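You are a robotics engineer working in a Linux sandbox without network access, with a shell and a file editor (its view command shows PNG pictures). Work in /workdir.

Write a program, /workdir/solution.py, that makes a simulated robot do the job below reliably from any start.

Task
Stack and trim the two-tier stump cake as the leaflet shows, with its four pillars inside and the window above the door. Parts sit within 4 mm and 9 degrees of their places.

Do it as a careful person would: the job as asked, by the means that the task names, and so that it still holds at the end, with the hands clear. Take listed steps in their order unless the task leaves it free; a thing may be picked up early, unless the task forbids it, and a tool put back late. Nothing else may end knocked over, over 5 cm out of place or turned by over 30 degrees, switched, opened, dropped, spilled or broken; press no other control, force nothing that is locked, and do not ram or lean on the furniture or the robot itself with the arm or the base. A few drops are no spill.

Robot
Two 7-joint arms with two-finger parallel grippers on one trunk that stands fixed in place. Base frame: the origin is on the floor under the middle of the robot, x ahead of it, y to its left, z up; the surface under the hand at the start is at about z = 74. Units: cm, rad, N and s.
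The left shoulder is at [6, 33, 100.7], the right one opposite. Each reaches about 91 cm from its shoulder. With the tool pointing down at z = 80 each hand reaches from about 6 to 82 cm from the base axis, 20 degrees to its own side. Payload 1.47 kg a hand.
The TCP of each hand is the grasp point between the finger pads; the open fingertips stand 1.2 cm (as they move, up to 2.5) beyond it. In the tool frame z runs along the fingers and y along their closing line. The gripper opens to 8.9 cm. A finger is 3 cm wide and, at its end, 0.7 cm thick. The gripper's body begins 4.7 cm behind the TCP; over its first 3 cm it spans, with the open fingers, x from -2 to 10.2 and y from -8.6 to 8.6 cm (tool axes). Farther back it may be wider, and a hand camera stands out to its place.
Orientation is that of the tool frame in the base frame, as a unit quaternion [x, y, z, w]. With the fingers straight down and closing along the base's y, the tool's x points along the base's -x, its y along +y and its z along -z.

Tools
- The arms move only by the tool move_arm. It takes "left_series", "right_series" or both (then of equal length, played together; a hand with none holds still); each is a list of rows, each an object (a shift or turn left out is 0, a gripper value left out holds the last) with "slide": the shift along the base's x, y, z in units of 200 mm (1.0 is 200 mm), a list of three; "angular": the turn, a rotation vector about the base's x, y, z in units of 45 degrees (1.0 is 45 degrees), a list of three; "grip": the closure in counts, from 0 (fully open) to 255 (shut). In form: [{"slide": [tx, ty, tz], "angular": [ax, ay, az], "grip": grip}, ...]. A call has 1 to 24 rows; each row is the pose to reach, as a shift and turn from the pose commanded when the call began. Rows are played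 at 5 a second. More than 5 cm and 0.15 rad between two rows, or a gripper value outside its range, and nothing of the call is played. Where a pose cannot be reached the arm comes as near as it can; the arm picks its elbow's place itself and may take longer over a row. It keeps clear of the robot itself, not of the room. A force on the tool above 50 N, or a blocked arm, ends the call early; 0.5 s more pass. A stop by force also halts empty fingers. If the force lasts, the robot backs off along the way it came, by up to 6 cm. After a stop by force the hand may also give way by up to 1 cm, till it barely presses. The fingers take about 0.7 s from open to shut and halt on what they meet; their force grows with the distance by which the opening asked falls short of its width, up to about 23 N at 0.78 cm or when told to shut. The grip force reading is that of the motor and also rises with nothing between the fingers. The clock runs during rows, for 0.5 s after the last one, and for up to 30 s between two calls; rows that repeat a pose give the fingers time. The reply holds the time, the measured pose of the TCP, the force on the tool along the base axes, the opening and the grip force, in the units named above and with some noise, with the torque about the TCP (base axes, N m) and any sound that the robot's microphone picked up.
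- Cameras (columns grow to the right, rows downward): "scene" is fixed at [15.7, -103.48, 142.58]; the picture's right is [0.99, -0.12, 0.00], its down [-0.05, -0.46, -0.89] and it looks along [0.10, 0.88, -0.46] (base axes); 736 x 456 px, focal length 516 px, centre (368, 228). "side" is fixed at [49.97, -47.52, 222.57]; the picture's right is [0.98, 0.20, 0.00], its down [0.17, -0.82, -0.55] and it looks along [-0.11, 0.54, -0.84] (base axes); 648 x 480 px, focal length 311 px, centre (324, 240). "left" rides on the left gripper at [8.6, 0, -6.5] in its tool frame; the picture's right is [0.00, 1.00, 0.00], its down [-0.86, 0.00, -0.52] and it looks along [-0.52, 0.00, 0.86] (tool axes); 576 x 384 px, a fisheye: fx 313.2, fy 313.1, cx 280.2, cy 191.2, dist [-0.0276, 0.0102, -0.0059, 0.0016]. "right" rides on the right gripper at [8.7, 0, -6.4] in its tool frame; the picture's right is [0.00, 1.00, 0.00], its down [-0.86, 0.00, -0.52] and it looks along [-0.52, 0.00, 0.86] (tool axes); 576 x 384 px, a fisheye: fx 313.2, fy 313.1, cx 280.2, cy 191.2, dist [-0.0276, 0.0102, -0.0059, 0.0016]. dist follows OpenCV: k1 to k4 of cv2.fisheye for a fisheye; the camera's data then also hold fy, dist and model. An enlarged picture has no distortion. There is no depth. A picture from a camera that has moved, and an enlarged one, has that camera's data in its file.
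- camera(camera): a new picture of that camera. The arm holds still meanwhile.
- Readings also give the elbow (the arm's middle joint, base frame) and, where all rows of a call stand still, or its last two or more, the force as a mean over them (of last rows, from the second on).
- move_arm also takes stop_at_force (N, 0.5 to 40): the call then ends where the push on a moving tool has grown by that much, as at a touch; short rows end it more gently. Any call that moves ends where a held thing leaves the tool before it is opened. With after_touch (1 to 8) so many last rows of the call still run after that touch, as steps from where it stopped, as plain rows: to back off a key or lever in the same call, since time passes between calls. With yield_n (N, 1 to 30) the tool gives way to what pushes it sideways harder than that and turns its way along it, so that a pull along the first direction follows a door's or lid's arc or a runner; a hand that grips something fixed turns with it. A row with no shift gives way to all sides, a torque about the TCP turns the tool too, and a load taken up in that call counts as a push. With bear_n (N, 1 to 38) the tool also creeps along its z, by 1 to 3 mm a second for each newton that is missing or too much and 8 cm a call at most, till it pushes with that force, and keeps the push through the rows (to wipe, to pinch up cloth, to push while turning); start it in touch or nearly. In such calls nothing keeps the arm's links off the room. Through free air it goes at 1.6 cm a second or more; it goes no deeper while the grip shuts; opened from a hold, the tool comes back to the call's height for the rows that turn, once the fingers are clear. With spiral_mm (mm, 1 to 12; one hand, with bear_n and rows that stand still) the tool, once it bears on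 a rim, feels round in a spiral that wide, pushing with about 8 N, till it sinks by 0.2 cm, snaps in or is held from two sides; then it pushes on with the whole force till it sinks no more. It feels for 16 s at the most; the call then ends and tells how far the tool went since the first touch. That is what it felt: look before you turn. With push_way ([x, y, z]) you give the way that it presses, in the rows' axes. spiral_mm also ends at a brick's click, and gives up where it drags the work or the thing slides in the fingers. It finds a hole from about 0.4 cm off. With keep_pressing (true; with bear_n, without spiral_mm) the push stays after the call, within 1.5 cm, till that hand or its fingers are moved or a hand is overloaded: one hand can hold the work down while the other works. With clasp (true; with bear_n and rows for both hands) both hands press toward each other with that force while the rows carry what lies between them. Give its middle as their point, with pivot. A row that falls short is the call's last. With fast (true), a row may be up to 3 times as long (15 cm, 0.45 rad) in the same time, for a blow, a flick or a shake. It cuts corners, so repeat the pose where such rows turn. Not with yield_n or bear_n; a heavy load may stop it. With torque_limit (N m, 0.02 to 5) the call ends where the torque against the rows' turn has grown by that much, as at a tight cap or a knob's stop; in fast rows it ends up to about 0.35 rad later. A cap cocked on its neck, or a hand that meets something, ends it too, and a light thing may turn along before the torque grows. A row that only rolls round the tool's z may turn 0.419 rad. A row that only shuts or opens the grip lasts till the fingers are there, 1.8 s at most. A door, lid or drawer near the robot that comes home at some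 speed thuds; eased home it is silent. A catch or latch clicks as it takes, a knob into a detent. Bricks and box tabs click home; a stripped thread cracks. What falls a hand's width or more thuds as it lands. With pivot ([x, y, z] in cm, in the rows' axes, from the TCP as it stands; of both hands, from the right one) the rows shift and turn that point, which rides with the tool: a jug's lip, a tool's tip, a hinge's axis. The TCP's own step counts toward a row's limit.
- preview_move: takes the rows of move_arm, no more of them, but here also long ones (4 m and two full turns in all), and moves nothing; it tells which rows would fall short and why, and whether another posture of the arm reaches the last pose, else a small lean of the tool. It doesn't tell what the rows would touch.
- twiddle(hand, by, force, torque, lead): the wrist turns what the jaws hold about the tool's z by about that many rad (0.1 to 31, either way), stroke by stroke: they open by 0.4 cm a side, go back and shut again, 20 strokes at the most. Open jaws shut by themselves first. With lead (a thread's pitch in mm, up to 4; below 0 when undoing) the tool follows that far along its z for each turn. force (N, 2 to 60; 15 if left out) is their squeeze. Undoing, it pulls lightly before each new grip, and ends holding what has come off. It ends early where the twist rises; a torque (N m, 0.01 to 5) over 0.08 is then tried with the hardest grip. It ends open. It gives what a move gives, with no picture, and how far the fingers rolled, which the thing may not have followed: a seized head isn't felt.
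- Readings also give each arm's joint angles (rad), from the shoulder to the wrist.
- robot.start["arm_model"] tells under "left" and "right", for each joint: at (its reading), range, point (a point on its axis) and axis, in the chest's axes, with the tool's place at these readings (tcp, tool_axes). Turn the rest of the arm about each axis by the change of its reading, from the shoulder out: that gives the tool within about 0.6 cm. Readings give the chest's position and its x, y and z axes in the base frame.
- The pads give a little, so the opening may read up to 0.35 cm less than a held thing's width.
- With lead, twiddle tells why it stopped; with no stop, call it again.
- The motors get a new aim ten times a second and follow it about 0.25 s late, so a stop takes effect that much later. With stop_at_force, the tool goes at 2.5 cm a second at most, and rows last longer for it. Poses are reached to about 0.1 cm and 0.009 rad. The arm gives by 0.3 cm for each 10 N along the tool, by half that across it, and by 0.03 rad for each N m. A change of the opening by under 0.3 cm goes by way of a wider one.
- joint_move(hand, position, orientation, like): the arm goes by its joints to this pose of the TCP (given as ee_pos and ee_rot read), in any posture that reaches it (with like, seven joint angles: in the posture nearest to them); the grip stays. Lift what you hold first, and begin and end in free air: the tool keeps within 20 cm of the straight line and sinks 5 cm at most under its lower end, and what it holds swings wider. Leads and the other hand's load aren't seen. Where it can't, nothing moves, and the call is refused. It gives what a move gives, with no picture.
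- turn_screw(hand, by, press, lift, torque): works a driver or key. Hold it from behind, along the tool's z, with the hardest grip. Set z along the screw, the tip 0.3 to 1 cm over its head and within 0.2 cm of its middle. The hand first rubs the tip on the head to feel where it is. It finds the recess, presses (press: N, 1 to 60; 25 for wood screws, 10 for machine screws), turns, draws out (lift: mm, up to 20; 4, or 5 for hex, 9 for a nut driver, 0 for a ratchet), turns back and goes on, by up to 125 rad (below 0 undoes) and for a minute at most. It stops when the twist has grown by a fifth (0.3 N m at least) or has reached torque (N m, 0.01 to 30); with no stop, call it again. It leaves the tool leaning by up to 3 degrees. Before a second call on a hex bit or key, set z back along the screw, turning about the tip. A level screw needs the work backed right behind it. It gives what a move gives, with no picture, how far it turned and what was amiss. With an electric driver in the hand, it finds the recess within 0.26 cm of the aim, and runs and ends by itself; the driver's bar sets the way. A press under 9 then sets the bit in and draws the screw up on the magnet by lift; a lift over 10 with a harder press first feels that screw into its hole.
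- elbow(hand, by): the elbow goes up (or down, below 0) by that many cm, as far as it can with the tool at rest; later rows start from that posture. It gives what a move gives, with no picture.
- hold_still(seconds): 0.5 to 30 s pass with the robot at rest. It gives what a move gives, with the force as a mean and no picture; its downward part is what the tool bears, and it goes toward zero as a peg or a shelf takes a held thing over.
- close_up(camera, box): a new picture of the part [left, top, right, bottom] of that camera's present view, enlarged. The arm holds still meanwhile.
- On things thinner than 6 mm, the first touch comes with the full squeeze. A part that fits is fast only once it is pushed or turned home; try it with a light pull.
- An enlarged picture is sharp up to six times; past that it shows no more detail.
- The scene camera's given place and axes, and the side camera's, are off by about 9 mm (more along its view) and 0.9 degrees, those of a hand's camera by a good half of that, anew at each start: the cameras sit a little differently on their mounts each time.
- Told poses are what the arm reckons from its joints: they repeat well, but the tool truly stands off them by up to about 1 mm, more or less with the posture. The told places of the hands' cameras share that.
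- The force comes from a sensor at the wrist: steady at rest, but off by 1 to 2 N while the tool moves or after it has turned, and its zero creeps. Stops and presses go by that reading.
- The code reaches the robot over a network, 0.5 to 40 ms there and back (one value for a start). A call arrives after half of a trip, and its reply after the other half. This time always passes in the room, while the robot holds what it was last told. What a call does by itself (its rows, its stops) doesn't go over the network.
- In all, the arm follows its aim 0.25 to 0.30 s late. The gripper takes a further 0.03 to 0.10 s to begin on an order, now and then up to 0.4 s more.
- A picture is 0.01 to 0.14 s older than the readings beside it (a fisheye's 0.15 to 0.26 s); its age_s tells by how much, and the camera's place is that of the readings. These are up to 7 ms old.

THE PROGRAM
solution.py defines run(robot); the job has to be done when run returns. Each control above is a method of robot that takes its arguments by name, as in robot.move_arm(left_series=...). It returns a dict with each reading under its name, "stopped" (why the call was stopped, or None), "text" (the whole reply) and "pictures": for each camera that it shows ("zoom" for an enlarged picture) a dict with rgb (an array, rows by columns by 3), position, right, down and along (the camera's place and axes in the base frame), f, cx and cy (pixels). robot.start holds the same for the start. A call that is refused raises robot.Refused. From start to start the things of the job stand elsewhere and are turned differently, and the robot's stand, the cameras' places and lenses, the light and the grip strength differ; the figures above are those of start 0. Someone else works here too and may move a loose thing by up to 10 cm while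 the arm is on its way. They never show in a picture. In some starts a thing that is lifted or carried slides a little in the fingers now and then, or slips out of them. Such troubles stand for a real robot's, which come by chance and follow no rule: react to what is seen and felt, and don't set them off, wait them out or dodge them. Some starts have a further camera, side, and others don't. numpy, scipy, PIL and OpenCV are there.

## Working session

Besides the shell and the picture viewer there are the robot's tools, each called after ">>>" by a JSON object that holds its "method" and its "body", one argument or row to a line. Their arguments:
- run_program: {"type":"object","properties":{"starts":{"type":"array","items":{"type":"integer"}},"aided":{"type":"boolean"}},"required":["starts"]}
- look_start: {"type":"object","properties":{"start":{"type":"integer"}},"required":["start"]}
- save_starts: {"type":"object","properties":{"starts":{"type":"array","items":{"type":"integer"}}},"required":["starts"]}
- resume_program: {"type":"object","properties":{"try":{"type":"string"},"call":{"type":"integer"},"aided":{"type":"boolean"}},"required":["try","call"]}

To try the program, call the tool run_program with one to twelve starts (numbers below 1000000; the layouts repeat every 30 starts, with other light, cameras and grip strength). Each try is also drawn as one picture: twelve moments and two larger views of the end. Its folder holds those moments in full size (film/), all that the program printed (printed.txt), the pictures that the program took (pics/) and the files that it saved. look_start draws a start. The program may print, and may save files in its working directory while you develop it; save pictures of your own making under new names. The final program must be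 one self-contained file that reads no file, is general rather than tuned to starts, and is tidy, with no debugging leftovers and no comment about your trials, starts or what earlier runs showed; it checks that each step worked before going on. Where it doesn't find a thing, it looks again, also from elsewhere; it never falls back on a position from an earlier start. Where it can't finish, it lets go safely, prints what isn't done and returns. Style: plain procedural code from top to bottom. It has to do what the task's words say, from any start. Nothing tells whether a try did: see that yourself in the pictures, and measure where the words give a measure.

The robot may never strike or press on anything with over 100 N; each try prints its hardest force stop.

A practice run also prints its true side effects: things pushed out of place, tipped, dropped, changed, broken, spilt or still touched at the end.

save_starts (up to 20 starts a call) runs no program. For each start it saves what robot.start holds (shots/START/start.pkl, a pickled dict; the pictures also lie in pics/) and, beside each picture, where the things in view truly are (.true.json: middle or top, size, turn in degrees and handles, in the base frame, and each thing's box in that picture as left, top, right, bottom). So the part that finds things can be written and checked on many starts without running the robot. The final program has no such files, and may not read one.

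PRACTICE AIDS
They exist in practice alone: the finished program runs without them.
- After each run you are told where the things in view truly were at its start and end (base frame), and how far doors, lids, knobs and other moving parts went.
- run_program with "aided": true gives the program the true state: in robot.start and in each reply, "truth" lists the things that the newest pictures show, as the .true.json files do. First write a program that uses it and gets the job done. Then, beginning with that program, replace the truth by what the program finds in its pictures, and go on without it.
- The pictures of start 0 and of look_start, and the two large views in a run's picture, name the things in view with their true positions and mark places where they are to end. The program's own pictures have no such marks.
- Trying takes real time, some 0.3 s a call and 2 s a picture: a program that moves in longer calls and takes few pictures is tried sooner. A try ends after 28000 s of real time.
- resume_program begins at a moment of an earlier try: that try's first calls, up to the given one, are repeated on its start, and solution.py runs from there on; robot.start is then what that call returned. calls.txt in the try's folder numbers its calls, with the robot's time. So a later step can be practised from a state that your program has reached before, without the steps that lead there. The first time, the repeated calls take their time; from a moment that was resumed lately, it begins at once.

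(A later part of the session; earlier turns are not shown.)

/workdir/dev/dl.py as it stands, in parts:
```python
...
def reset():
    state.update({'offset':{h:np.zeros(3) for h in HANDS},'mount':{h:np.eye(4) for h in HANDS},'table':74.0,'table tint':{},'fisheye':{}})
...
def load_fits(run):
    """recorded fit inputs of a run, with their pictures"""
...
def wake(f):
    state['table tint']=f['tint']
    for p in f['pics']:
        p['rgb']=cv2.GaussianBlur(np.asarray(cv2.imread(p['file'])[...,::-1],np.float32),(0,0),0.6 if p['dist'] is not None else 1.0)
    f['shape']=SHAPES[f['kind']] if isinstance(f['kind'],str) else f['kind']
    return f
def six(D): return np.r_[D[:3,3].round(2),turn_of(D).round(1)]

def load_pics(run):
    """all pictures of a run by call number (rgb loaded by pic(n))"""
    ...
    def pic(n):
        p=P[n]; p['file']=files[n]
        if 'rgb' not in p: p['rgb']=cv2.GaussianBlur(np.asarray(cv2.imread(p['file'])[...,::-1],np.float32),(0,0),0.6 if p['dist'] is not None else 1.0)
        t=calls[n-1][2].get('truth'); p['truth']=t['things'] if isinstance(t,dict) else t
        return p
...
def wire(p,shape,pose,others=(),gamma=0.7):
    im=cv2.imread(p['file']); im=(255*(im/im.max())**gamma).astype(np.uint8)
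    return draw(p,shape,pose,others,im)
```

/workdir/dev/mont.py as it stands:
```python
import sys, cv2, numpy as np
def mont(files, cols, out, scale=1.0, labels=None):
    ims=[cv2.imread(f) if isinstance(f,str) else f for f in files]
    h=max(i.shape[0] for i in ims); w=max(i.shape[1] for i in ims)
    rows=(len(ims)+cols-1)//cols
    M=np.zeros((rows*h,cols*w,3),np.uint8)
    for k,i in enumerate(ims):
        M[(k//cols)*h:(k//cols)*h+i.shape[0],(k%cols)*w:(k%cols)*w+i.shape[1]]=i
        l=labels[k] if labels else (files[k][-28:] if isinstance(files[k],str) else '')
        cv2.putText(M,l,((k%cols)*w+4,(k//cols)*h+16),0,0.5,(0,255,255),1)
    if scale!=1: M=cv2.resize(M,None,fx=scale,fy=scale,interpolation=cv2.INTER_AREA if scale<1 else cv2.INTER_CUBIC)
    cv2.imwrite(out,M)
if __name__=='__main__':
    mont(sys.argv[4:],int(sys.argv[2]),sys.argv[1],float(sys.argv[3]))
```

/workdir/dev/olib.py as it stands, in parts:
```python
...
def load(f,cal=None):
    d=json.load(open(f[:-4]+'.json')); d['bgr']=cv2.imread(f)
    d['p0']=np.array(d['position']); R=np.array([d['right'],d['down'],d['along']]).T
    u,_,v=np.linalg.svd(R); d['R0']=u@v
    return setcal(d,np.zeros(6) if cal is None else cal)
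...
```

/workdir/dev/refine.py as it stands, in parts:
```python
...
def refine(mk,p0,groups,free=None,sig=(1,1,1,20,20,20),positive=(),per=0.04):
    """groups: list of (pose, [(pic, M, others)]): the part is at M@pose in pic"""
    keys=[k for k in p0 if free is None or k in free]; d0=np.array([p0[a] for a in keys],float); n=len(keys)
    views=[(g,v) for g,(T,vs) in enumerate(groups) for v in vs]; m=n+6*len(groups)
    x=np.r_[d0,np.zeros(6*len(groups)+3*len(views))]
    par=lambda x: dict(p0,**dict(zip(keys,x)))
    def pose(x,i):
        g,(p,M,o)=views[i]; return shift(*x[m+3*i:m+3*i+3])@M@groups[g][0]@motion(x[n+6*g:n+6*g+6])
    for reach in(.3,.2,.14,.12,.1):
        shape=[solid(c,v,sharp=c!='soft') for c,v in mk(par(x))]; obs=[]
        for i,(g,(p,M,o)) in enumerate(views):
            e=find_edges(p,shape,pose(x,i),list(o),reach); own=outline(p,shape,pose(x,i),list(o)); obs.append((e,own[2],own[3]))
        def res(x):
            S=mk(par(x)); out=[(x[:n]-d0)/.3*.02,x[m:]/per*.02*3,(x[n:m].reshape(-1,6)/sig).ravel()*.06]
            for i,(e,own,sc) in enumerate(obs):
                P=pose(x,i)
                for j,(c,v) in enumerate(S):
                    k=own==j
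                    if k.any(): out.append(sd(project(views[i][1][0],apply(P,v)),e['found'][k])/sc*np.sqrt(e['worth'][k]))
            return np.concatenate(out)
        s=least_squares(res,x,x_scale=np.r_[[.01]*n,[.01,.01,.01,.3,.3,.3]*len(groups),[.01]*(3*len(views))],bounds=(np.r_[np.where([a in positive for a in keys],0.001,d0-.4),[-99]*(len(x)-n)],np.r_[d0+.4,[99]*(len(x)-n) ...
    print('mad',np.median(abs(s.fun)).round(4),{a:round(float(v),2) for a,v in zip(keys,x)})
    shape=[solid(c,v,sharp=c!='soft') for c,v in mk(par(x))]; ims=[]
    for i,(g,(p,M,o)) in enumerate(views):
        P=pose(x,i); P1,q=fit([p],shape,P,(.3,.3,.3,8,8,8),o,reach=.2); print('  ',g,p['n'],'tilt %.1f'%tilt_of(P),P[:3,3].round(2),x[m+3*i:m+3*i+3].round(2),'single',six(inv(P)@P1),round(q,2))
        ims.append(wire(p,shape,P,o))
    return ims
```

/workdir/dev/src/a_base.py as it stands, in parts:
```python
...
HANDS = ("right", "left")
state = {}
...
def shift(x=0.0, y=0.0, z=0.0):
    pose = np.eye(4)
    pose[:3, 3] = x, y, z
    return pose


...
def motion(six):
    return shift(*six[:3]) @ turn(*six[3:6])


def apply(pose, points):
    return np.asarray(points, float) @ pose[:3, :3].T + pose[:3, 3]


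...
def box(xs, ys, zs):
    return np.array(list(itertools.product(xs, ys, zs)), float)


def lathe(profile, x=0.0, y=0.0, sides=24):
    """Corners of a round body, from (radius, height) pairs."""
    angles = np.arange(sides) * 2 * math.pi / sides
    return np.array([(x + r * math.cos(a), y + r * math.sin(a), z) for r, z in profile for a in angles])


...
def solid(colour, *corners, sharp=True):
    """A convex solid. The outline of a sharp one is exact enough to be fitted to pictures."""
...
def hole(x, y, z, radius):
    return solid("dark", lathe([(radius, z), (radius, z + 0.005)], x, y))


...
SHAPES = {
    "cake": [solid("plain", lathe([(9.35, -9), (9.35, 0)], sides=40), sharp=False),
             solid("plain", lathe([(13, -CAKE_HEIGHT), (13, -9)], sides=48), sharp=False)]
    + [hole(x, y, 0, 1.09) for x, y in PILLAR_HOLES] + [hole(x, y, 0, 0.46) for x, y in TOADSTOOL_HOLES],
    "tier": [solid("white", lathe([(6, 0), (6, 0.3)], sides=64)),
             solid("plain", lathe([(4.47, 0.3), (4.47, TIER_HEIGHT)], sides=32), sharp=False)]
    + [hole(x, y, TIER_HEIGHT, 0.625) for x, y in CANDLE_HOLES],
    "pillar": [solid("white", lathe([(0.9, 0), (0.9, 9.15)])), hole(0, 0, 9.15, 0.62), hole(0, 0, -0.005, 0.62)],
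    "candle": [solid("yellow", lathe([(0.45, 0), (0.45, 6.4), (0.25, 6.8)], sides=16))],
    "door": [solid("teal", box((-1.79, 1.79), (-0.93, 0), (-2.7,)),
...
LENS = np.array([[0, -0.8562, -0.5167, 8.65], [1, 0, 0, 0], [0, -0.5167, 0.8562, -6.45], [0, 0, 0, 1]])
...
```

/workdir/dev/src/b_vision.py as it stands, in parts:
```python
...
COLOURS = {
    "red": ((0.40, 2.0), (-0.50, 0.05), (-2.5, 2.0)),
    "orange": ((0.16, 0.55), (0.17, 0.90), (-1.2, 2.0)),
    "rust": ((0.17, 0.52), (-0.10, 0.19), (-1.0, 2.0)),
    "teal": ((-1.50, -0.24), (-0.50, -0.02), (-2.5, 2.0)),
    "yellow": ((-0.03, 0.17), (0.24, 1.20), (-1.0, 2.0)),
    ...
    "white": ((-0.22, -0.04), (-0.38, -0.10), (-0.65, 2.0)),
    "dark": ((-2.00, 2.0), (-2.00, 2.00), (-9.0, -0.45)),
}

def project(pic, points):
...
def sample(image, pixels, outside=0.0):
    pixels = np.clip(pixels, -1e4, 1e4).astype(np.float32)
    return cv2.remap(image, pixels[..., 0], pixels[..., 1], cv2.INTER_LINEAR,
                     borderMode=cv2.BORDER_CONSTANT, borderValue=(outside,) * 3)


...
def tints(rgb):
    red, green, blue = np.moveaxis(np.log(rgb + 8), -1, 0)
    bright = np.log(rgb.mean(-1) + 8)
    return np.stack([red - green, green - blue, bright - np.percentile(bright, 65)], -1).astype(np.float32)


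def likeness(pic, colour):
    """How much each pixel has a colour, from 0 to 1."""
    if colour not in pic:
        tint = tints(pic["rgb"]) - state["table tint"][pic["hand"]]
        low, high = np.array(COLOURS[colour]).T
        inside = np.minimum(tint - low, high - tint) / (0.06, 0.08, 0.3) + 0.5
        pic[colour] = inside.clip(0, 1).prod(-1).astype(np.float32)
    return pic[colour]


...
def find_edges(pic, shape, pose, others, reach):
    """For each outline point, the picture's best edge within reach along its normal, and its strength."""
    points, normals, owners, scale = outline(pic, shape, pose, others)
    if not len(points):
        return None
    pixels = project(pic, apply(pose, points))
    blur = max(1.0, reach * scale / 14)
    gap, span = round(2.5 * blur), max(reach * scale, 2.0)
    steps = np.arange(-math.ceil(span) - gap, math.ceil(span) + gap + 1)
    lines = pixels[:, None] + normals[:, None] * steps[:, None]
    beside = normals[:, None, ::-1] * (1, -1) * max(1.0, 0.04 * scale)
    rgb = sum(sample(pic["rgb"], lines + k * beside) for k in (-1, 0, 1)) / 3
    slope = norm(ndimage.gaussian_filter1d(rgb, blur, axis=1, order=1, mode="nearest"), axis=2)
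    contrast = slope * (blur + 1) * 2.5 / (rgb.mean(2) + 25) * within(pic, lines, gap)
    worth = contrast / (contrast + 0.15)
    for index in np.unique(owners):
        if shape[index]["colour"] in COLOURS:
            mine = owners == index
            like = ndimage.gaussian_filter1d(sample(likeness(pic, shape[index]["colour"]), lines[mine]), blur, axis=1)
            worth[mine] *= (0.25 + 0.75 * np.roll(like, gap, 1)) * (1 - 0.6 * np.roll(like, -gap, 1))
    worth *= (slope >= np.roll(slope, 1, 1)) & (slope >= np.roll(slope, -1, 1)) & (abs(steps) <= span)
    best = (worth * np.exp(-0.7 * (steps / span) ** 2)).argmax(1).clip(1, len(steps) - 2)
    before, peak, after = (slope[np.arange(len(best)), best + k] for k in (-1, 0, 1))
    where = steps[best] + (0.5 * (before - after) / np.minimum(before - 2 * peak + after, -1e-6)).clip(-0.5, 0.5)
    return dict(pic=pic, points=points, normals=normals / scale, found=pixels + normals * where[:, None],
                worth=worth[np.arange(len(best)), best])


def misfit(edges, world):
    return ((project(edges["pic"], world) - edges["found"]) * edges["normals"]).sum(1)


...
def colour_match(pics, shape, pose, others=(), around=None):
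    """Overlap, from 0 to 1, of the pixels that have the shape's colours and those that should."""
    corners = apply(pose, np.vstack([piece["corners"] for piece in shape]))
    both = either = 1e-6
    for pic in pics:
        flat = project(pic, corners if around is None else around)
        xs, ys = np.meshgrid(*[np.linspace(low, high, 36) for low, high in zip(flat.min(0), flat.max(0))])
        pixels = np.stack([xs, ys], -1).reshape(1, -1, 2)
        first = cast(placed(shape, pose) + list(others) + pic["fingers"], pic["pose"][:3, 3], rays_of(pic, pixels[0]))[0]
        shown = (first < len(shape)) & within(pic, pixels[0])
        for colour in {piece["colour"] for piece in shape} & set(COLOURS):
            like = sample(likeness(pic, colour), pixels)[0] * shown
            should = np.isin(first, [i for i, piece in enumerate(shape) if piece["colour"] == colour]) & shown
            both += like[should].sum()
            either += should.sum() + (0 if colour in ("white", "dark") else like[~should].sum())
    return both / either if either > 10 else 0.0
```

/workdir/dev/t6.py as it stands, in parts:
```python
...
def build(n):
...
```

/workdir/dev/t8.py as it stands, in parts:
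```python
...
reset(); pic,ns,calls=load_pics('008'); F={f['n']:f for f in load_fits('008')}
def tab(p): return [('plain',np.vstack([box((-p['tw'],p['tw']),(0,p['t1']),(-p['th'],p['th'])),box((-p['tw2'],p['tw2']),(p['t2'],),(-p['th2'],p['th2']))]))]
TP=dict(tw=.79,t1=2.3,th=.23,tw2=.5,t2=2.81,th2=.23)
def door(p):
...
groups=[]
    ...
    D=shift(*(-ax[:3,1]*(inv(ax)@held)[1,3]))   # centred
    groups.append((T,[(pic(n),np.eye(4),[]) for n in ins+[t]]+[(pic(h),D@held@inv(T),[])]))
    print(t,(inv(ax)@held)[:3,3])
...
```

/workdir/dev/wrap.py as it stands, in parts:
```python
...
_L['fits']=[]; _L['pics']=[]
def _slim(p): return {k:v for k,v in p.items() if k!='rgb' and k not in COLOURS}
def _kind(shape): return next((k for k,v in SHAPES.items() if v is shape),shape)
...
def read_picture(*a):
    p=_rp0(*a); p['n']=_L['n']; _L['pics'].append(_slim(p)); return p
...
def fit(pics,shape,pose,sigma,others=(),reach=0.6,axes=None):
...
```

```bash
cd /workdir/dev; cat > t7.py <<'E'
from dl import *
reset(); pic,ns,calls=load_pics('008')
def T(r,h):
    P=shift(*r[h+'_ee_pos']); P[:3,:3]=Rotation.from_quat(r[h+'_ee_rot']).as_matrix(); return P
for n in ns[:60]:
    p=pic(n); h=p['hand']; prev=calls[n-2]; nxt=calls[n][2]
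    rows=prev[1].get(h+'_series')
    print(n,h,prev[0],len(rows) if rows else None,'t',prev[2].get('time_s'),calls[n-1][2].get('time_s'),six(inv(p['tool']@LENS)@p['told']), [k for k in calls[n-1][2]] if n==4 else '')
s=pickle.load(open('../runs/008_start1/calls.pkl','rb'))[1]
for h in HANDS: print(six(inv(T(s,h)@LENS)@read_picture(h,s['pictures'][h],np.eye(4),8)['told']),state['offset'][h])
for k in range(88,112):
    c=calls[k]; print(k+1,c[0],c[2].get('time_s'),c[2].get('left_ee_pos'),c[2].get('left_ee_rot'),len(c[1].get('left_series',[])),c[1].get('left_series',[{}])[-1].get('slide'))
E
OMP_NUM_THREADS=1 python3 t7.py
```

```text
4 right move_arm 5 t 5.8 None [ 0.09  0.04  0.   -0.1   0.1  -0.  ] ['stopped', 'text', '3.40 times; it has an f, cx and cy of its own', 'truth', 'pictures']
7 right move_arm 3 t 9.5 None [-0.06 -0.04  0.02  0.1  -0.    0.  ] 
10 right move_arm 3 t 13.2 None [-0.09 -0.03 -0.1   0.   -0.    0.  ] 
13 right move_arm 3 t 16.2 None [-0.09  0.04  0.07 -0.1  -0.1  -0.1 ] 
16 right move_arm 3 t 20.5 None [ 0.02 -0.11 -0.02  0.   -0.1  -0.  ] 
19 right move_arm 3 t 26.1 None [-0.13  0.11 -0.03 -0.   -0.1  -0.1 ] 
24 left move_arm 3 t 33.1 None [ 0.02  0.03 -0.   -0.1   0.1   0.  ] 
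27 left move_arm 3 t 38.4 None [-0.07  0.04  0.02 -0.   -0.1  -0.1 ] 
30 left move_arm 3 t 43.0 None [-0.01 -0.03  0.01  0.    0.1  -0.  ] 
33 left move_arm 3 t 46.2 None [-0.01  0.03 -0.01  0.1  -0.   -0.  ] 
36 left move_arm 3 t 50.2 None [-0.    0.04  0.04 -0.   -0.1   0.  ] 
39 left move_arm 3 t 54.9 None [ 0.03  0.04  0.03 -0.1   0.   -0.  ] 
42 left move_arm 3 t 59.6 None [-0.03  0.03  0.01 -0.   -0.1  -0.  ] 
45 left move_arm 3 t 64.1 None [-0.04  0.07  0.05  0.1  -0.   -0.  ] 
48 left move_arm 3 t 68.5 None [-0.03  0.05  0.01 -0.1  -0.1  -0.  ] 
53 right move_arm 3 t 74.7 None [-0.12 -0.04 -0.04 -0.   -0.1  -0.  ] 
56 right move_arm 3 t 79.1 None [-0.1   0.   -0.01 -0.1  -0.1   0.  ] 
59 right move_arm 3 t 83.6 None [-0.15 -0.01  0.02  0.   -0.   -0.  ] 
65 left move_arm 2 t 104.1 None [ 0.01  0.04  0.03 -0.1  -0.   -0.1 ] 
68 left move_arm 3 t 107.3 None [ 0.   -0.01 -0.01 -0.1   0.1   0.  ] 
71 left move_arm 3 t 112.6 None [ 0.    0.05  0.04 -0.1  -0.1   0.  ] 
74 left move_arm 3 t 115.7 None [-0.03  0.03  0.02 -0.1  -0.    0.  ] 
79 right move_arm 3 t 121.6 None [-0.12  0.03 -0.02  0.1  -0.1  -0.  ] 
82 right move_arm 3 t 126.1 None [-0.13 -0.02 -0.02 -0.   -0.1   0.  ] 
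85 right move_arm 3 t 130.5 None [-0.15  0.05 -0.02 -0.   -0.1  -0.1 ] 
91 left move_arm 2 t 152.4 None [-0.02  0.02  0.02 -0.2   0.1  -0.  ] 
101 left move_arm 3 t 167.8 None [ 0.03 -0.01  0.01 -0.1   0.1   0.1 ] 
103 left move_arm 5 t 169.5 None [ 0.03  0.01  0.02 -0.1   0.    0.1 ] 
112 left move_arm 7 t 186.6 None [ 0.04  0.03  0.01 -0.1   0.1   0.  ] 
116 left move_arm 2 t 191.3 None [ 0.02  0.02  0.04 -0.1   0.1  -0.  ] 
126 left move_arm 3 t 206.5 None [ 0.01  0.01  0.01 -0.1   0.1   0.1 ] 
128 left move_arm 5 t 208.3 None [ 0.03  0.03 -0.   -0.    0.1   0.1 ] 
137 left move_arm 7 t 225.4 None [ 0.03  0.01  0.02 -0.1   0.    0.1 ] 
140 left move_arm 2 t 230.2 None [ 0.03  0.02  0.03 -0.2  -0.    0.1 ] 
148 left move_arm 9 t 242.7 None [ 0.02  0.    0.03 -0.1   0.    0.  ] 
150 left move_arm 5 t 244.5 None [ 0.03  0.    0.05 -0.2   0.1   0.1 ] 
161 left move_arm 7 t 263.7 None [ 0.06  0.01  0.03 -0.1   0.    0.1 ] 
165 left move_arm 2 t 268.9 None [-0.    0.05  0.03 -0.1   0.1  -0.  ] 
174 left move_arm 3 t 281.7 None [ 0.03 -0.02 -0.   -0.    0.    0.1 ] 
176 left move_arm 5 t 283.5 None [ 0.02  0.01  0.07 -0.1   0.1   0.1 ] 
192 left move_arm 5 t 303.3 None [ 0.02  0.03 -0.01 -0.1  -0.   -0.  ] 
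194 left move_arm 5 t 305.1 None [ 0.06  0.    0.   -0.2   0.1   0.  ] 
210 left move_arm 6 t 325.2 None [ 0.02 -0.01  0.04 -0.1   0.1   0.1 ] 
212 left move_arm 6 t 327.2 None [ 0.02  0.04  0.   -0.1   0.   -0.  ] 
230 left move_arm 4 t 350.6 None [ 0.03  0.02  0.04 -0.1  -0.1  -0.1 ] 
235 left move_arm 7 t 358.8 None [ 0.06 -0.    0.01 -0.2  -0.    0.  ] 
238 left move_arm 3 t 363.7 None [-0.01  0.07  0.04 -0.   -0.1   0.  ] 
241 left move_arm 3 t 366.6 None [-0.04  0.02  0.05 -0.   -0.    0.  ] 
244 left move_arm 3 t 369.5 None [-0.01  0.04  0.03  0.1  -0.1  -0.  ] 
249 right move_arm 3 t 375.9 None [-0.13 -0.02 -0.02 -0.1  -0.    0.  ] 
252 right move_arm 3 t 380.4 None [-0.13  0.   -0.    0.1  -0.1  -0.1 ] 
255 right move_arm 3 t 383.4 None [-0.12 -0.01 -0.01  0.   -0.1  -0.1 ] 
260 left move_arm 3 t 398.8 None [ 0.01  0.02  0.07 -0.1  -0.    0.1 ] 
263 left move_arm 3 t 403.2 None [-0.02  0.01  0.03  0.   -0.1   0.  ] 
267 left move_arm 2 t 408.1 None [-0.   -0.04 -0.    0.1  -0.1  -0.  ] 
276 left move_arm 3 t 422.0 None [-0.01 -0.01 -0.04  0.1   0.    0.1 ] 
279 left move_arm 3 t 423.8 None [ 0.   -0.02 -0.03  0.1   0.    0.1 ] 
282 left move_arm 3 t 425.6 None [ 0.01 -0.   -0.02  0.1   0.    0.1 ] 
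286 left move_arm 3 t 431.1 None [-0.04  0.01  0.03  0.1   0.1   0.1 ] 
292 left move_arm 6 t 441.8 None [-0.05 -0.01 -0.02  0.1   0.1  -0.1 ] 
[ 0.15  0.04  0.03 -0.1   0.    0.1 ] [0. 0. 0.]
[ 0.14  0.17  0.01 -0.1   0.1   0.  ] [0.173 0.102 0.094]
89 move_arm 151.4 [59.21, 25.42, 91.45] [-0.636, 0.772, -0.001, 0.0] 3 [0.0013800289096284502, -0.004666877281787052, -0.0002046008046619363]
90 move_arm 152.4 [59.21, 25.44, 91.45] [-0.636, 0.772, -0.001, 0.0] 2 None
91 close_up None None None 0 None
92 move_arm 153.5 [59.49, 26.1, 88.97] [-0.636, 0.772, 0.003, -0.002] 2 [0.014081310362076138, 0.03341638899126451, -0.12441675404144306]
93 move_arm 156.1 [59.48, 26.08, 85.27] [-0.636, 0.772, 0.003, -0.002] 10 [-0.0012239280071369763, 0.00013961515385592095, -0.18541194248979806]
94 move_arm 158.5 [59.47, 26.07, 84.48] [-0.636, 0.772, 0.0, -0.006] 9 [-0.0010061417085882596, 0.0010797721619839606, -0.040410902154307135]
95 move_arm 159.7 [59.47, 26.07, 84.47] [-0.636, 0.772, 0.0, -0.006] 2 None
96 move_arm 161.2 [59.47, 26.05, 87.47] [-0.636, 0.772, 0.0, -0.006] 5 [0.0, 0.0, 0.15]
97 move_arm 162.2 [59.45, 26.05, 90.48] [-0.636, 0.772, 0.0, -0.006] 2 [0.0, 0.0, 0.15]
98 move_arm 163.5 [56.46, 26.06, 96.41] [-0.636, 0.772, 0.001, -0.006] 2 [-0.15, 0.0, 0.3]
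99 joint_move 165.8 [47.5, -3.64, 104.36] [-0.26, 0.965, 0.012, 0.043] 0 None
100 move_arm 167.8 [47.27, -3.86, 104.32] [-0.256, 0.966, 0.011, 0.043] 3 [-0.006630216185339677, -0.0050299233757853164, -6.849687962571239e-05]
101 close_up None None None 0 None
102 move_arm 169.5 [50.56, -3.05, 95.85] [-0.369, 0.929, 0.001, -0.005] 5 [0.16564363233546048, 0.038491803119886606, -0.4267030175952904]
103 close_up None None None 0 None
104 move_arm 170.4 [50.44, -3.04, 95.75] [-0.363, 0.932, -0.008, -0.003] 1 [-0.0027768243657391167, -0.0001768406142642842, -0.003155601299847177]
105 move_arm 171.6 [50.52, -3.06, 94.67] [-0.363, 0.932, -0.005, -0.007] 3 [0.0032107810832620485, -0.0006724953002405388, -0.055655598163362185]
106 move_arm 175.0 [50.53, -3.06, 93.59] [-0.364, 0.932, -0.006, -0.003] 14 [-0.0008128812413730202, 0.00033580029925932563, -0.054155592175528254]
107 move_arm 179.6 [50.5, -3.08, 88.64] [-0.364, 0.932, -0.006, -0.003] 20 [-0.001251906498951697, 0.0003306592277759612, -0.2447945973270374]
108 move_arm 180.8 [50.48, -3.05, 87.92] [-0.364, 0.932, -0.007, -0.003] 3 [-0.00018778597484275455, 4.959888416639418e-05, -0.03671918959905561]
109 move_arm 183.4 [50.51, -3.06, 87.17] [-0.363, 0.932, -0.003, -0.006] 10 [0.0010422790883890087, -0.00011342143129586813, -0.038013782363933754]
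110 move_arm 184.6 [50.51, -3.05, 87.17] [-0.363, 0.932, -0.003, -0.006] 2 None
111 move_arm 186.6 [50.6, -3.02, 94.18] [-0.363, 0.932, -0.004, -0.006] 7 [0.0031507199846465992, 0.0029802756392699912, 0.34996851379095945]
112 close_up None None None 0 None
```

```bash
cd /workdir/dev; cat > t7.py <<'E'
from dl import *
reset(); pic,ns,calls=load_pics('008'); F={f['n']:f for f in load_fits('008')}
for k in range(369,388): print(k+1,calls[k][0],calls[k][2].get('left_ee_pos'),calls[k][2].get('left_ee_rot'),calls[k][2].get('left_opening'))
ims=[]
for n,P in((370,F[370]['out']),(387,F[387]['pose'])):
    p=pic(n); print(apply(inv(p['pose'])@P,[(-1.98,-2.77,-2.07),(1.98,-2.77,-2.07),(0,-.93,2.5)]),project(p,apply(P,[(-1.98,-2.77,-2.07),(1.98,-2.77,-2.07)])))
    im=cv2.imread(p['file']); im=(255*(im/im.max())**0.7).astype(np.uint8)
    im=cv2.resize(im[60:330,110:470],None,fx=3,fy=3,interpolation=cv2.INTER_CUBIC)
    for s in SHAPES['door'][:2]:
        for u in project(p,apply(P,s['corners'])): cv2.circle(im,tuple(np.round((u-(110,60))*3+1).astype(int)),3,(0,0,255),-1)
    ims.append(im[:560])
cv2.imwrite('../pics/m1.png',np.vstack(ims))
E
OMP_NUM_THREADS=1 python3 t7.py
```

```text
370 close_up None None None
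371 move_arm [39.28, 32.45, 82.0] [0.563, 0.817, -0.072, 0.105] 5.0
372 move_arm [39.61, 31.57, 78.35] [0.56, 0.818, -0.07, 0.11] 5.0
373 move_arm [39.66, 31.35, 77.54] [0.563, 0.816, -0.07, 0.109] 5.0
374 move_arm [39.67, 31.35, 77.56] [0.563, 0.816, -0.07, 0.109] 3.31
375 move_arm [39.68, 31.4, 80.6] [0.563, 0.816, -0.07, 0.109] 3.31
376 move_arm [39.67, 31.41, 83.58] [0.563, 0.816, -0.074, 0.108] 3.31
377 joint_move [47.44, -4.62, 103.75] [0.0, 0.999, 0.001, 0.044] 3.31
378 move_arm [44.5, -4.51, 97.72] [0.0, 0.999, -0.002, 0.043] 3.31
379 close_up None None None
380 move_arm [44.49, -4.69, 97.83] [0.0, 0.999, 0.003, 0.044] 3.31
381 close_up None None None
382 move_arm [44.49, -4.66, 97.82] [0.0, 0.999, -0.002, 0.043] 3.31
383 close_up None None None
384 move_arm [47.45, -4.63, 103.74] [0.0, 0.999, -0.002, 0.042] 3.31
385 joint_move [39.63, 31.34, 81.52] [0.563, 0.816, -0.072, 0.108] 3.31
386 move_arm [39.66, 31.32, 81.59] [0.563, 0.816, -0.07, 0.112] 3.31
387 close_up None None None
388 move_arm [39.88, 31.75, 78.1] [0.56, 0.811, -0.088, 0.147] 3.31
[[ 1.787 -1.826 17.164]
 [-2.173 -1.798 17.187]
 [-0.171  2.783 15.399]] [[404.78  142.339]
 [154.812 144.248]]
[[ 1.918  1.852 11.405]
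 [-2.041  1.882 11.425]
 [-0.036  6.419  9.531]] [[419.287 128.462]
 [155.133 130.249]]
```

View /workdir/pics/m1.png

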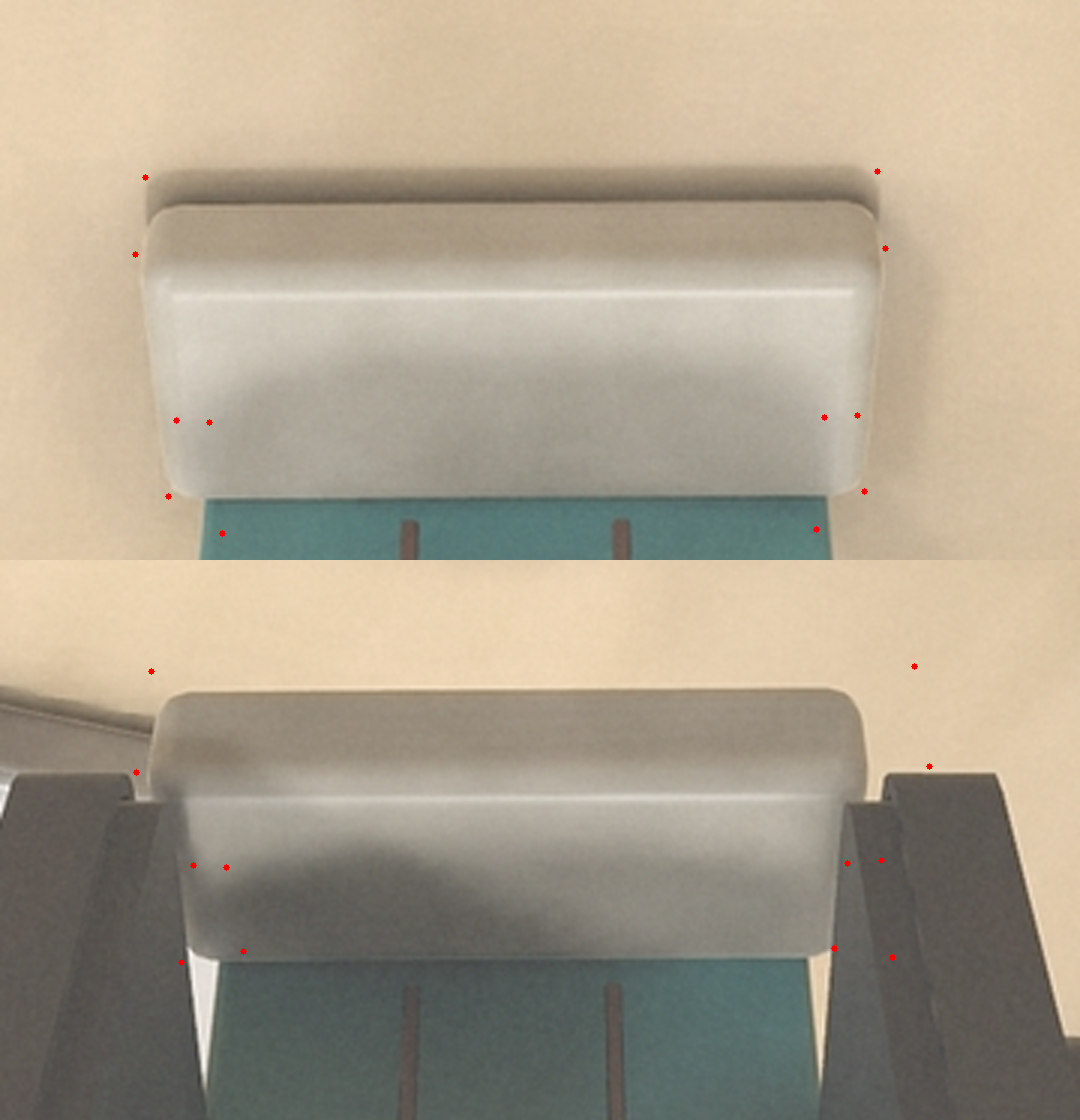

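```bash
cd /workdir/dev; cat > t7.py <<'E'
from dl import *
reset(); pic,ns,calls=load_pics('008'); F={f['n']:f for f in load_fits('008')}
ims=[]; H=inv(pic(387)['tool'])@F[387]['pose']
def rewarp(p):
    xs,ys=np.meshgrid(np.arange(640),np.arange(640)); rays=np.stack([(xs-320)/700,(ys-140)/700,1+0*xs],-1)
    px=(rays[...,:2]*p['f']+p['centre']).astype(np.float32) if p['dist'] is None else project(dict(p,pose=np.eye(4)),rays).astype(np.float32)
    im=cv2.imread(p['file']); im=(255*(im/im.max())**0.6).astype(np.uint8)
    im=cv2.remap(im,px[...,0],px[...,1],cv2.INTER_CUBIC)
    for x in range(0,640,40): cv2.line(im,(x,0),(x,640),(255,0,0),1); cv2.line(im,(0,x),(640,x),(255,0,0),1)
    return im
for n in (379,387,418,602):
    p=pic(n); print(n,calls[n-1][1],p['f'],p['centre'],p['rgb'].shape); ims.append(rewarp(p))
mont(ims,2,'../pics/m1.png',1)
E
OMP_NUM_THREADS=1 python3 t7.py
```

```text
379 {'camera': 'left', 'box': [162, 0, 392, 230]} [635.4 635.4] [296.2 485.9] (576, 576, 3)
387 {'camera': 'left', 'box': [182, 189, 376, 384]} [761.5 761.5] [291.2   4.8] (576, 576, 3)
418 {'camera': 'left', 'box': [182, 189, 377, 384]} [760.6 760.6] [289.5   5.1] (576, 576, 3)
602 {'camera': 'left', 'box': [180, 188, 375, 384]} [756.6 756.6] [295.9   7.4] (576, 576, 3)
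```

View /workdir/pics/m1.png

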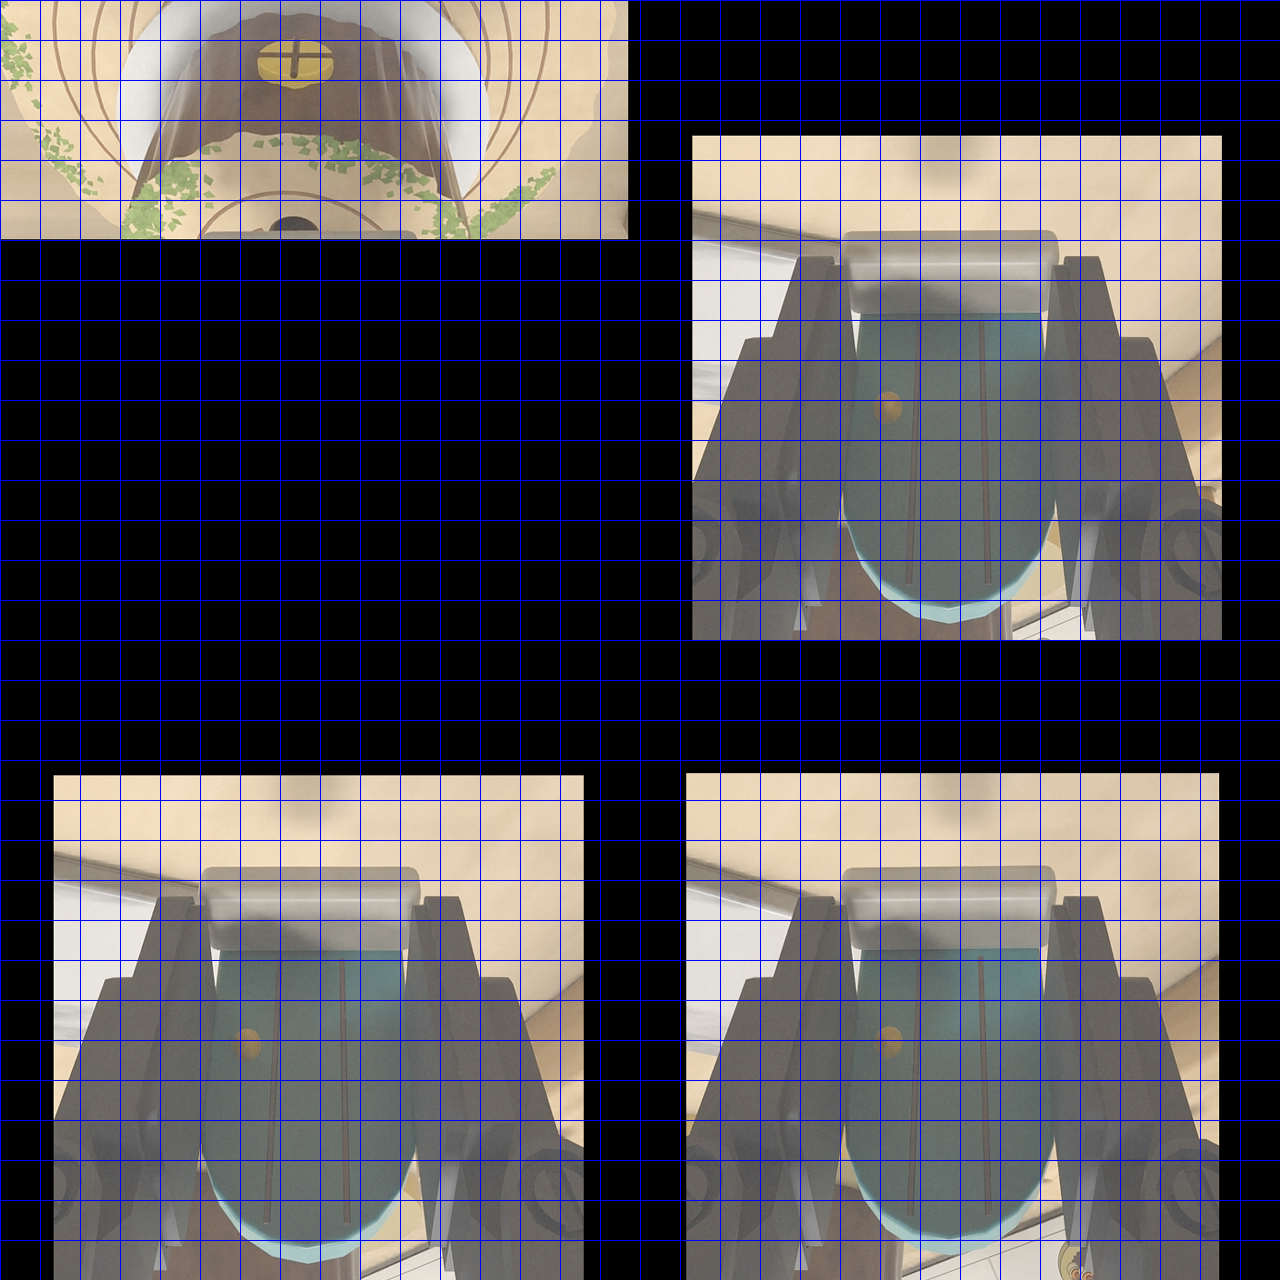

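```bash
cd /workdir/dev; python3 - <<'E'
s=open('src/a_base.py').read()
s=s.replace('''    "tier": [solid("white", lathe([(6, 0), (6, 0.3)], sides=64)),
''','''    "tier": [solid("white", lathe([(6, 0.28), (6, 0.3)], sides=64)),
             solid("plain", lathe([(6, 0), (6, 0.28)], sides=32), sharp=False),
''')
s=s.replace('''    "pillar": [solid("white", lathe([(0.9, 0), (0.9, 9.15)])), hole(0, 0, 9.15, 0.62), hole(0, 0, -0.005, 0.62)],
''','''    "pillar": [solid("white", lathe([(0.8, 0), (0.9, 0.1), (0.9, 9.05), (0.8, 9.15)])),
               hole(0, 0, 9.15, 0.68), hole(0, 0, -0.005, 0.68)],
''')
open('src/a_base.py','w').write(s)
E
cat > t7.py <<'E'
from dl import *
reset(); pic,ns,calls=load_pics('008'); F={f['n']:f for f in load_fits('008')}
def squeezed(shape,held,k):
    M=inv(held)@np.diag([1,k,1,1])@held
    return [solid(s['colour'],apply(M,s['corners']),sharp=s['sharp']) for s in shape]
ims=[]
for n in (103,150,176,343,387,418,286):
    f=wake(F[n]); p=f['pics'][0]; H=inv(p['tool'])@f['pose']; out=[]
    for k in (1,.98,.96,.94,.92,.9):
        S=squeezed(f['shape'],H,k); P,q=fit([p],S,f['pose'],(.2,.1,.2,1,2,2),f['others'],.35,f['axes'])
        e=find_edges(p,S,P,f['others'],.12); r=misfit(e,apply(P,e['points'])); m=(np.minimum(abs(r),.1)*e['worth']).sum()/e['worth'].sum()
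        out.append((m,k,q,P,S))
    m,k,q,P,S=min(out,key=lambda o:o[0]); A=f['axes']
    print(n,f['kind'],calls[n-2][2][p['hand']+'_opening'],[round(o[0],3) for o in out],k,round(q,2),six(inv(A)@P@inv(f['pose'])@A)); ims.append(wire(p,S,P,f['others']))
mont(ims[1:],3,'../pics/m1.png',.8)
E
OMP_NUM_THREADS=1 python3 t7.py
```

```text
103 pillar 1.76 [np.float64(0.015), np.float64(0.017), np.float64(0.02), np.float64(0.031), np.float64(0.034), np.float64(0.037)] 1 0.91 [ 0.01 -0.05 -0.11 -0.3  -0.   -0.  ]
150 pillar 1.67 [np.float64(0.013), np.float64(0.014), np.float64(0.017), np.float64(0.021), np.float64(0.026), np.float64(0.032)] 1 0.93 [ 0.06 -0.02 -0.06 -0.2   0.1   0.2 ]
176 pillar 1.76 [np.float64(0.027), np.float64(0.025), np.float64(0.025), np.float64(0.029), np.float64(0.032), np.float64(0.035)] 0.96 0.82 [ 0.29 -0.01 -0.32 -0.1  -1.   -0.6 ]
343 tier 8.12 [np.float64(0.039), np.float64(0.034), np.float64(0.032), np.float64(0.025), np.float64(0.014), np.float64(0.016)] 0.92 0.87 [-0.03 -0.08 -0.01 -0.1   0.2  -0.2 ]
387 door 3.31 [np.float64(0.018), np.float64(0.029), np.float64(0.021), np.float64(0.016), np.float64(0.015), np.float64(0.015)] 0.92 0.95 [-0.12 -0.14 -0.05  0.1   4.8   0.1 ]
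418 door 3.31 [np.float64(0.017), np.float64(0.022), np.float64(0.021), np.float64(0.016), np.float64(0.016), np.float64(0.015)] 0.9 0.98 [ 0.02 -0.1  -0.18 -0.5   5.5  -0.3 ]
286 pillar 1.73 [np.float64(0.015), np.float64(0.015), np.float64(0.018), np.float64(0.023), np.float64(0.031), np.float64(0.04)] 0.98 0.94 [ 0.06 -0.06  0.03  0.   -0.4   0.5 ]
```

View /workdir/pics/m1.png

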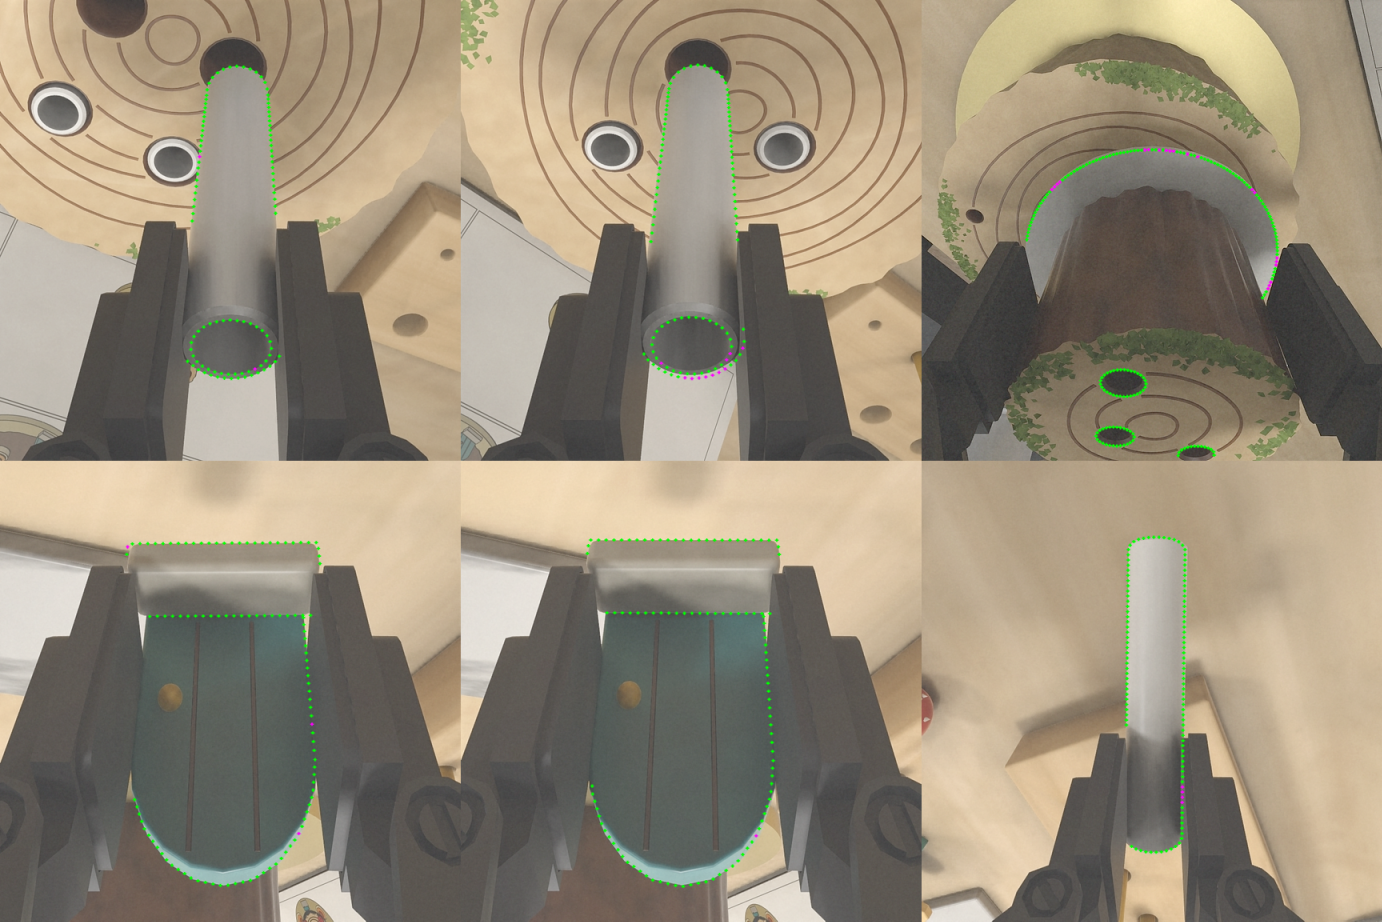

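```bash
cd /workdir/dev; python3 - <<'E'
s=open('src/b_vision.py').read()
s=s.replace('''def likeness(pic, colour):
    """How much each pixel has a colour, from 0 to 1."""
    if colour not in pic:
        tint = tints(pic["rgb"]) - state["table tint"][pic["hand"]]
        low, high = np.array(COLOURS[colour]).T
        inside = np.minimum(tint - low, high - tint) / (0.06, 0.08, 0.3) + 0.5
        pic[colour] = inside.clip(0, 1).prod(-1).astype(np.float32)
    return pic[colour]
''','''def likeness(pic, colour, shaded=False):
    """How much each pixel has a colour, from 0 to 1. With shaded, its brightness doesn't count."""
    if (colour, shaded) not in pic:
        tint = tints(pic["rgb"]) - state["table tint"][pic["hand"]]
        low, high = np.array(COLOURS[colour]).T
        inside = np.minimum(tint - low, high - tint) / (0.06, 0.08, 0.3) + 0.5
        pic[colour, shaded] = inside.clip(0, 1)[..., :2 if shaded else 3].prod(-1).astype(np.float32)
    return pic[colour, shaded]
''')
s=s.replace('''    "dark": ((-2.00, 2.0), (-2.00, 2.00), (-9.0, -0.45)),
''','')
s=s.replace('''    slope = norm(ndimage.gaussian_filter1d(rgb, blur, axis=1, order=1, mode="nearest"), axis=2)
''','''    rise = ndimage.gaussian_filter1d(rgb, blur, axis=1, order=1, mode="nearest")
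    slope = norm(rise, axis=2)
''')
s=s.replace('''        if shape[index]["colour"] in COLOURS:
            mine = owners == index
            like = ndimage.gaussian_filter1d(sample(likeness(pic, shape[index]["colour"]), lines[mine]), blur, axis=1)
''','''        mine, colour = owners == index, shape[index]["colour"]
        if colour == "dark":
            worth[mine] *= np.where(rise[mine].sum(2) > 0, 1, 0.1)
        elif colour in COLOURS:
            like = ndimage.gaussian_filter1d(sample(likeness(pic, colour, True), lines[mine]), blur, axis=1)
''')
s=s.replace('''(0 if colour in ("white", "dark") else''','''(0 if colour == "white" else''')
open('src/b_vision.py','w').write(s)
s=open('wrap.py').read()
s=s.replace("if k!='rgb' and k not in COLOURS}","if k!='rgb' and isinstance(k,str) and k not in COLOURS}")
open('wrap.py','w').write(s)
s=open('refine.py').read()
s=s.replace("g,(p,M,o)=views[i]; return shift(*x[m+3*i:m+3*i+3])@M@groups[g][0]@motion(x[n+6*g:n+6*g+6])","g,(p,M,o)=views[i]; return shift(*x[m+3*i:m+3*i+3])@M@groups[g][0]@motion(x[n+6*g:n+6*g+6])\n    def sq(x,i):\n        p=views[i][1][0]; k=p.get('squeeze',1); H=inv(p['tool'])@pose(x*0,i); M=inv(H)@np.diag([1,k,1,1])@H\n        return [(c,apply(M,v)) for c,v in mk(par(x))]\n    build=lambda x,i:[solid(c,v,sharp=c!='soft') for c,v in sq(x,i)]")
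s=s.replace("shape=[solid(c,v,sharp=c!='soft') for c,v in mk(par(x))]; obs=[]\n        for i,(g,(p,M,o)) in enumerate(views):\n","obs=[]\n        for i,(g,(p,M,o)) in enumerate(views):\n            shape=build(x,i)\n")
s=s.replace("for j,(c,v) in enumerate(S):","for j,(c,v) in enumerate(sq(x,i) if 'squeeze' in views[i][1][0] else S):")
s=s.replace("shape=[solid(c,v,sharp=c!='soft') for c,v in mk(par(x))]; ims=[]","ims=[]").replace("P=pose(x,i); P1,q=fit","shape=build(x,i); P=pose(x,i); P1,q=fit")
open('refine.py','w').write(s)
s=open('t8.py').read()
s=s.replace("def tab(p): return [('plain',np.vstack([box((-p['tw'],p['tw']),(0,p['t1']),(-p['th'],p['th'])),box((-p['tw2'],p['tw2']),(p['t2'],),(-p['th2'],p['th2']))]))]",
"def tab(p): return [(c,np.vstack([box((-p['tw'],p['tw']),(0,p['t1']),z),box((-p['tw2'],p['tw2']),(p['t2'],),z)])) for c,z in (('plain',(.21,.23)),('soft',(-.21,.21)),('plain',(-.23,-.21)))]")
s=s.replace("TP=dict(tw=.79,t1=2.3,th=.23,tw2=.5,t2=2.81,th2=.23)","TP=dict(tw=.79,t1=2.3,tw2=.5,t2=2.81)")
s=s.replace("    groups.append(","    pic(h)['squeeze']=3.31/3.58\n    groups.append(")
open('t8.py','w').write(s)
E
time OMP_NUM_THREADS=1 python3 t8.py
```

```text
370 [-1.916  0.038 -0.256]
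401 [-1.932  0.026 -0.231]
463 [-1.946  0.001 -0.203]
585 [-1.914  0.012 -0.11 ]
mad 0.0041 {'tw': 0.78, 't1': 2.32, 'tw2': 0.48, 't2': 2.78, 'b': 0.06, 'd': 1.0, 'w': 1.78, 'az': 0.69, 'z0': -2.71, 'sw': 1.96, 'sy': -2.74, 'sy1': -1.06, 'sz': -2.06, 'sb': 0.04}
   0 363 tilt 0.1 [40.76 29.32 76.8 ] [-0.    0.07 -0.01] single [ 0.01 -0.   -0.02  0.2  -0.3   0.1 ] 0.92
   0 366 tilt 0.1 [40.78 29.24 76.79] [ 0.02 -0.01 -0.01] single [-0.01 -0.   -0.02 -0.2  -0.3  -0.2 ] 0.99
   0 370 tilt 0.1 [40.72 29.25 76.81] [-0.04  0.    0.01] single [-0.   -0.05  0.04  0.7   0.    0.1 ] 1.0
   0 387 tilt 0.3 [40.58 29.2  80.86] [-0.15 -0.    0.01] single [-0.01  0.   -0.   -0.3   0.5   0.4 ] 0.97
   1 394 tilt 0.2 [40.82 29.55 76.84] [0.01 0.03 0.01] single [ 0.    0.   -0.01 -0.1   0.3  -0.1 ] 0.95
   1 397 tilt 0.2 [40.89 29.52 76.84] [0.08 0.   0.  ] single [ 0.   0.  -0.   0.2 -0.2  0.1] 0.96
   1 401 tilt 0.2 [40.8  29.48 76.83] [-0.01 -0.04 -0.  ] single [-0.   -0.02  0.01  0.4  -0.1   0.2 ] 1.0
   1 418 tilt 0.4 [40.73 29.49 80.87] [-0.1  -0.01 -0.02] single [-0.    0.01 -0.   -0.4   0.1   0.1 ] 0.98
   2 456 tilt 0.2 [40.86 29.8  76.82] [0.01 0.01 0.01] single [ 0.01  0.01 -0.01 -0.1   0.3  -0.1 ] 0.96
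   2 459 tilt 0.2 [40.91 29.79 76.81] [ 0.06 -0.   -0.01] single [ 0.01 -0.   -0.02  0.2  -0.4   0.1 ] 0.97
   2 463 tilt 0.2 [40.84 29.7  76.81] [-0.01 -0.09 -0.01] single [-0.   0.  -0.   0.   0.   0.2] 1.0
   2 480 tilt 0.2 [40.78 29.63 80.86] [-0.08 -0.15  0.03] single [-0.   0.  -0.   0.   0.2  0.3] 0.98
   3 578 tilt 0.2 [41.02 30.48 76.83] [ 0.02 -0.    0.  ] single [ 0.01  0.01 -0.03 -0.2   0.3  -0.  ] 0.96
   3 581 tilt 0.2 [41.05 30.48 76.82] [ 0.06  0.   -0.  ] single [ 0.   -0.   -0.01  0.1  -0.2   0.  ] 0.97
   3 585 tilt 0.2 [40.99 30.36 76.79] [-0.01 -0.11 -0.03] single [-0.   0.  -0.   0.1  0.2  0.1] 0.98
   3 602 tilt 0.3 [40.98 30.33 80.8 ] [-0.04 -0.15  0.01] single [ 0.  -0.   0.  -0.1 -0.2 -0.1] 0.99
real	0m16.348s
user	0m16.001s
sys	0m0.245s
```

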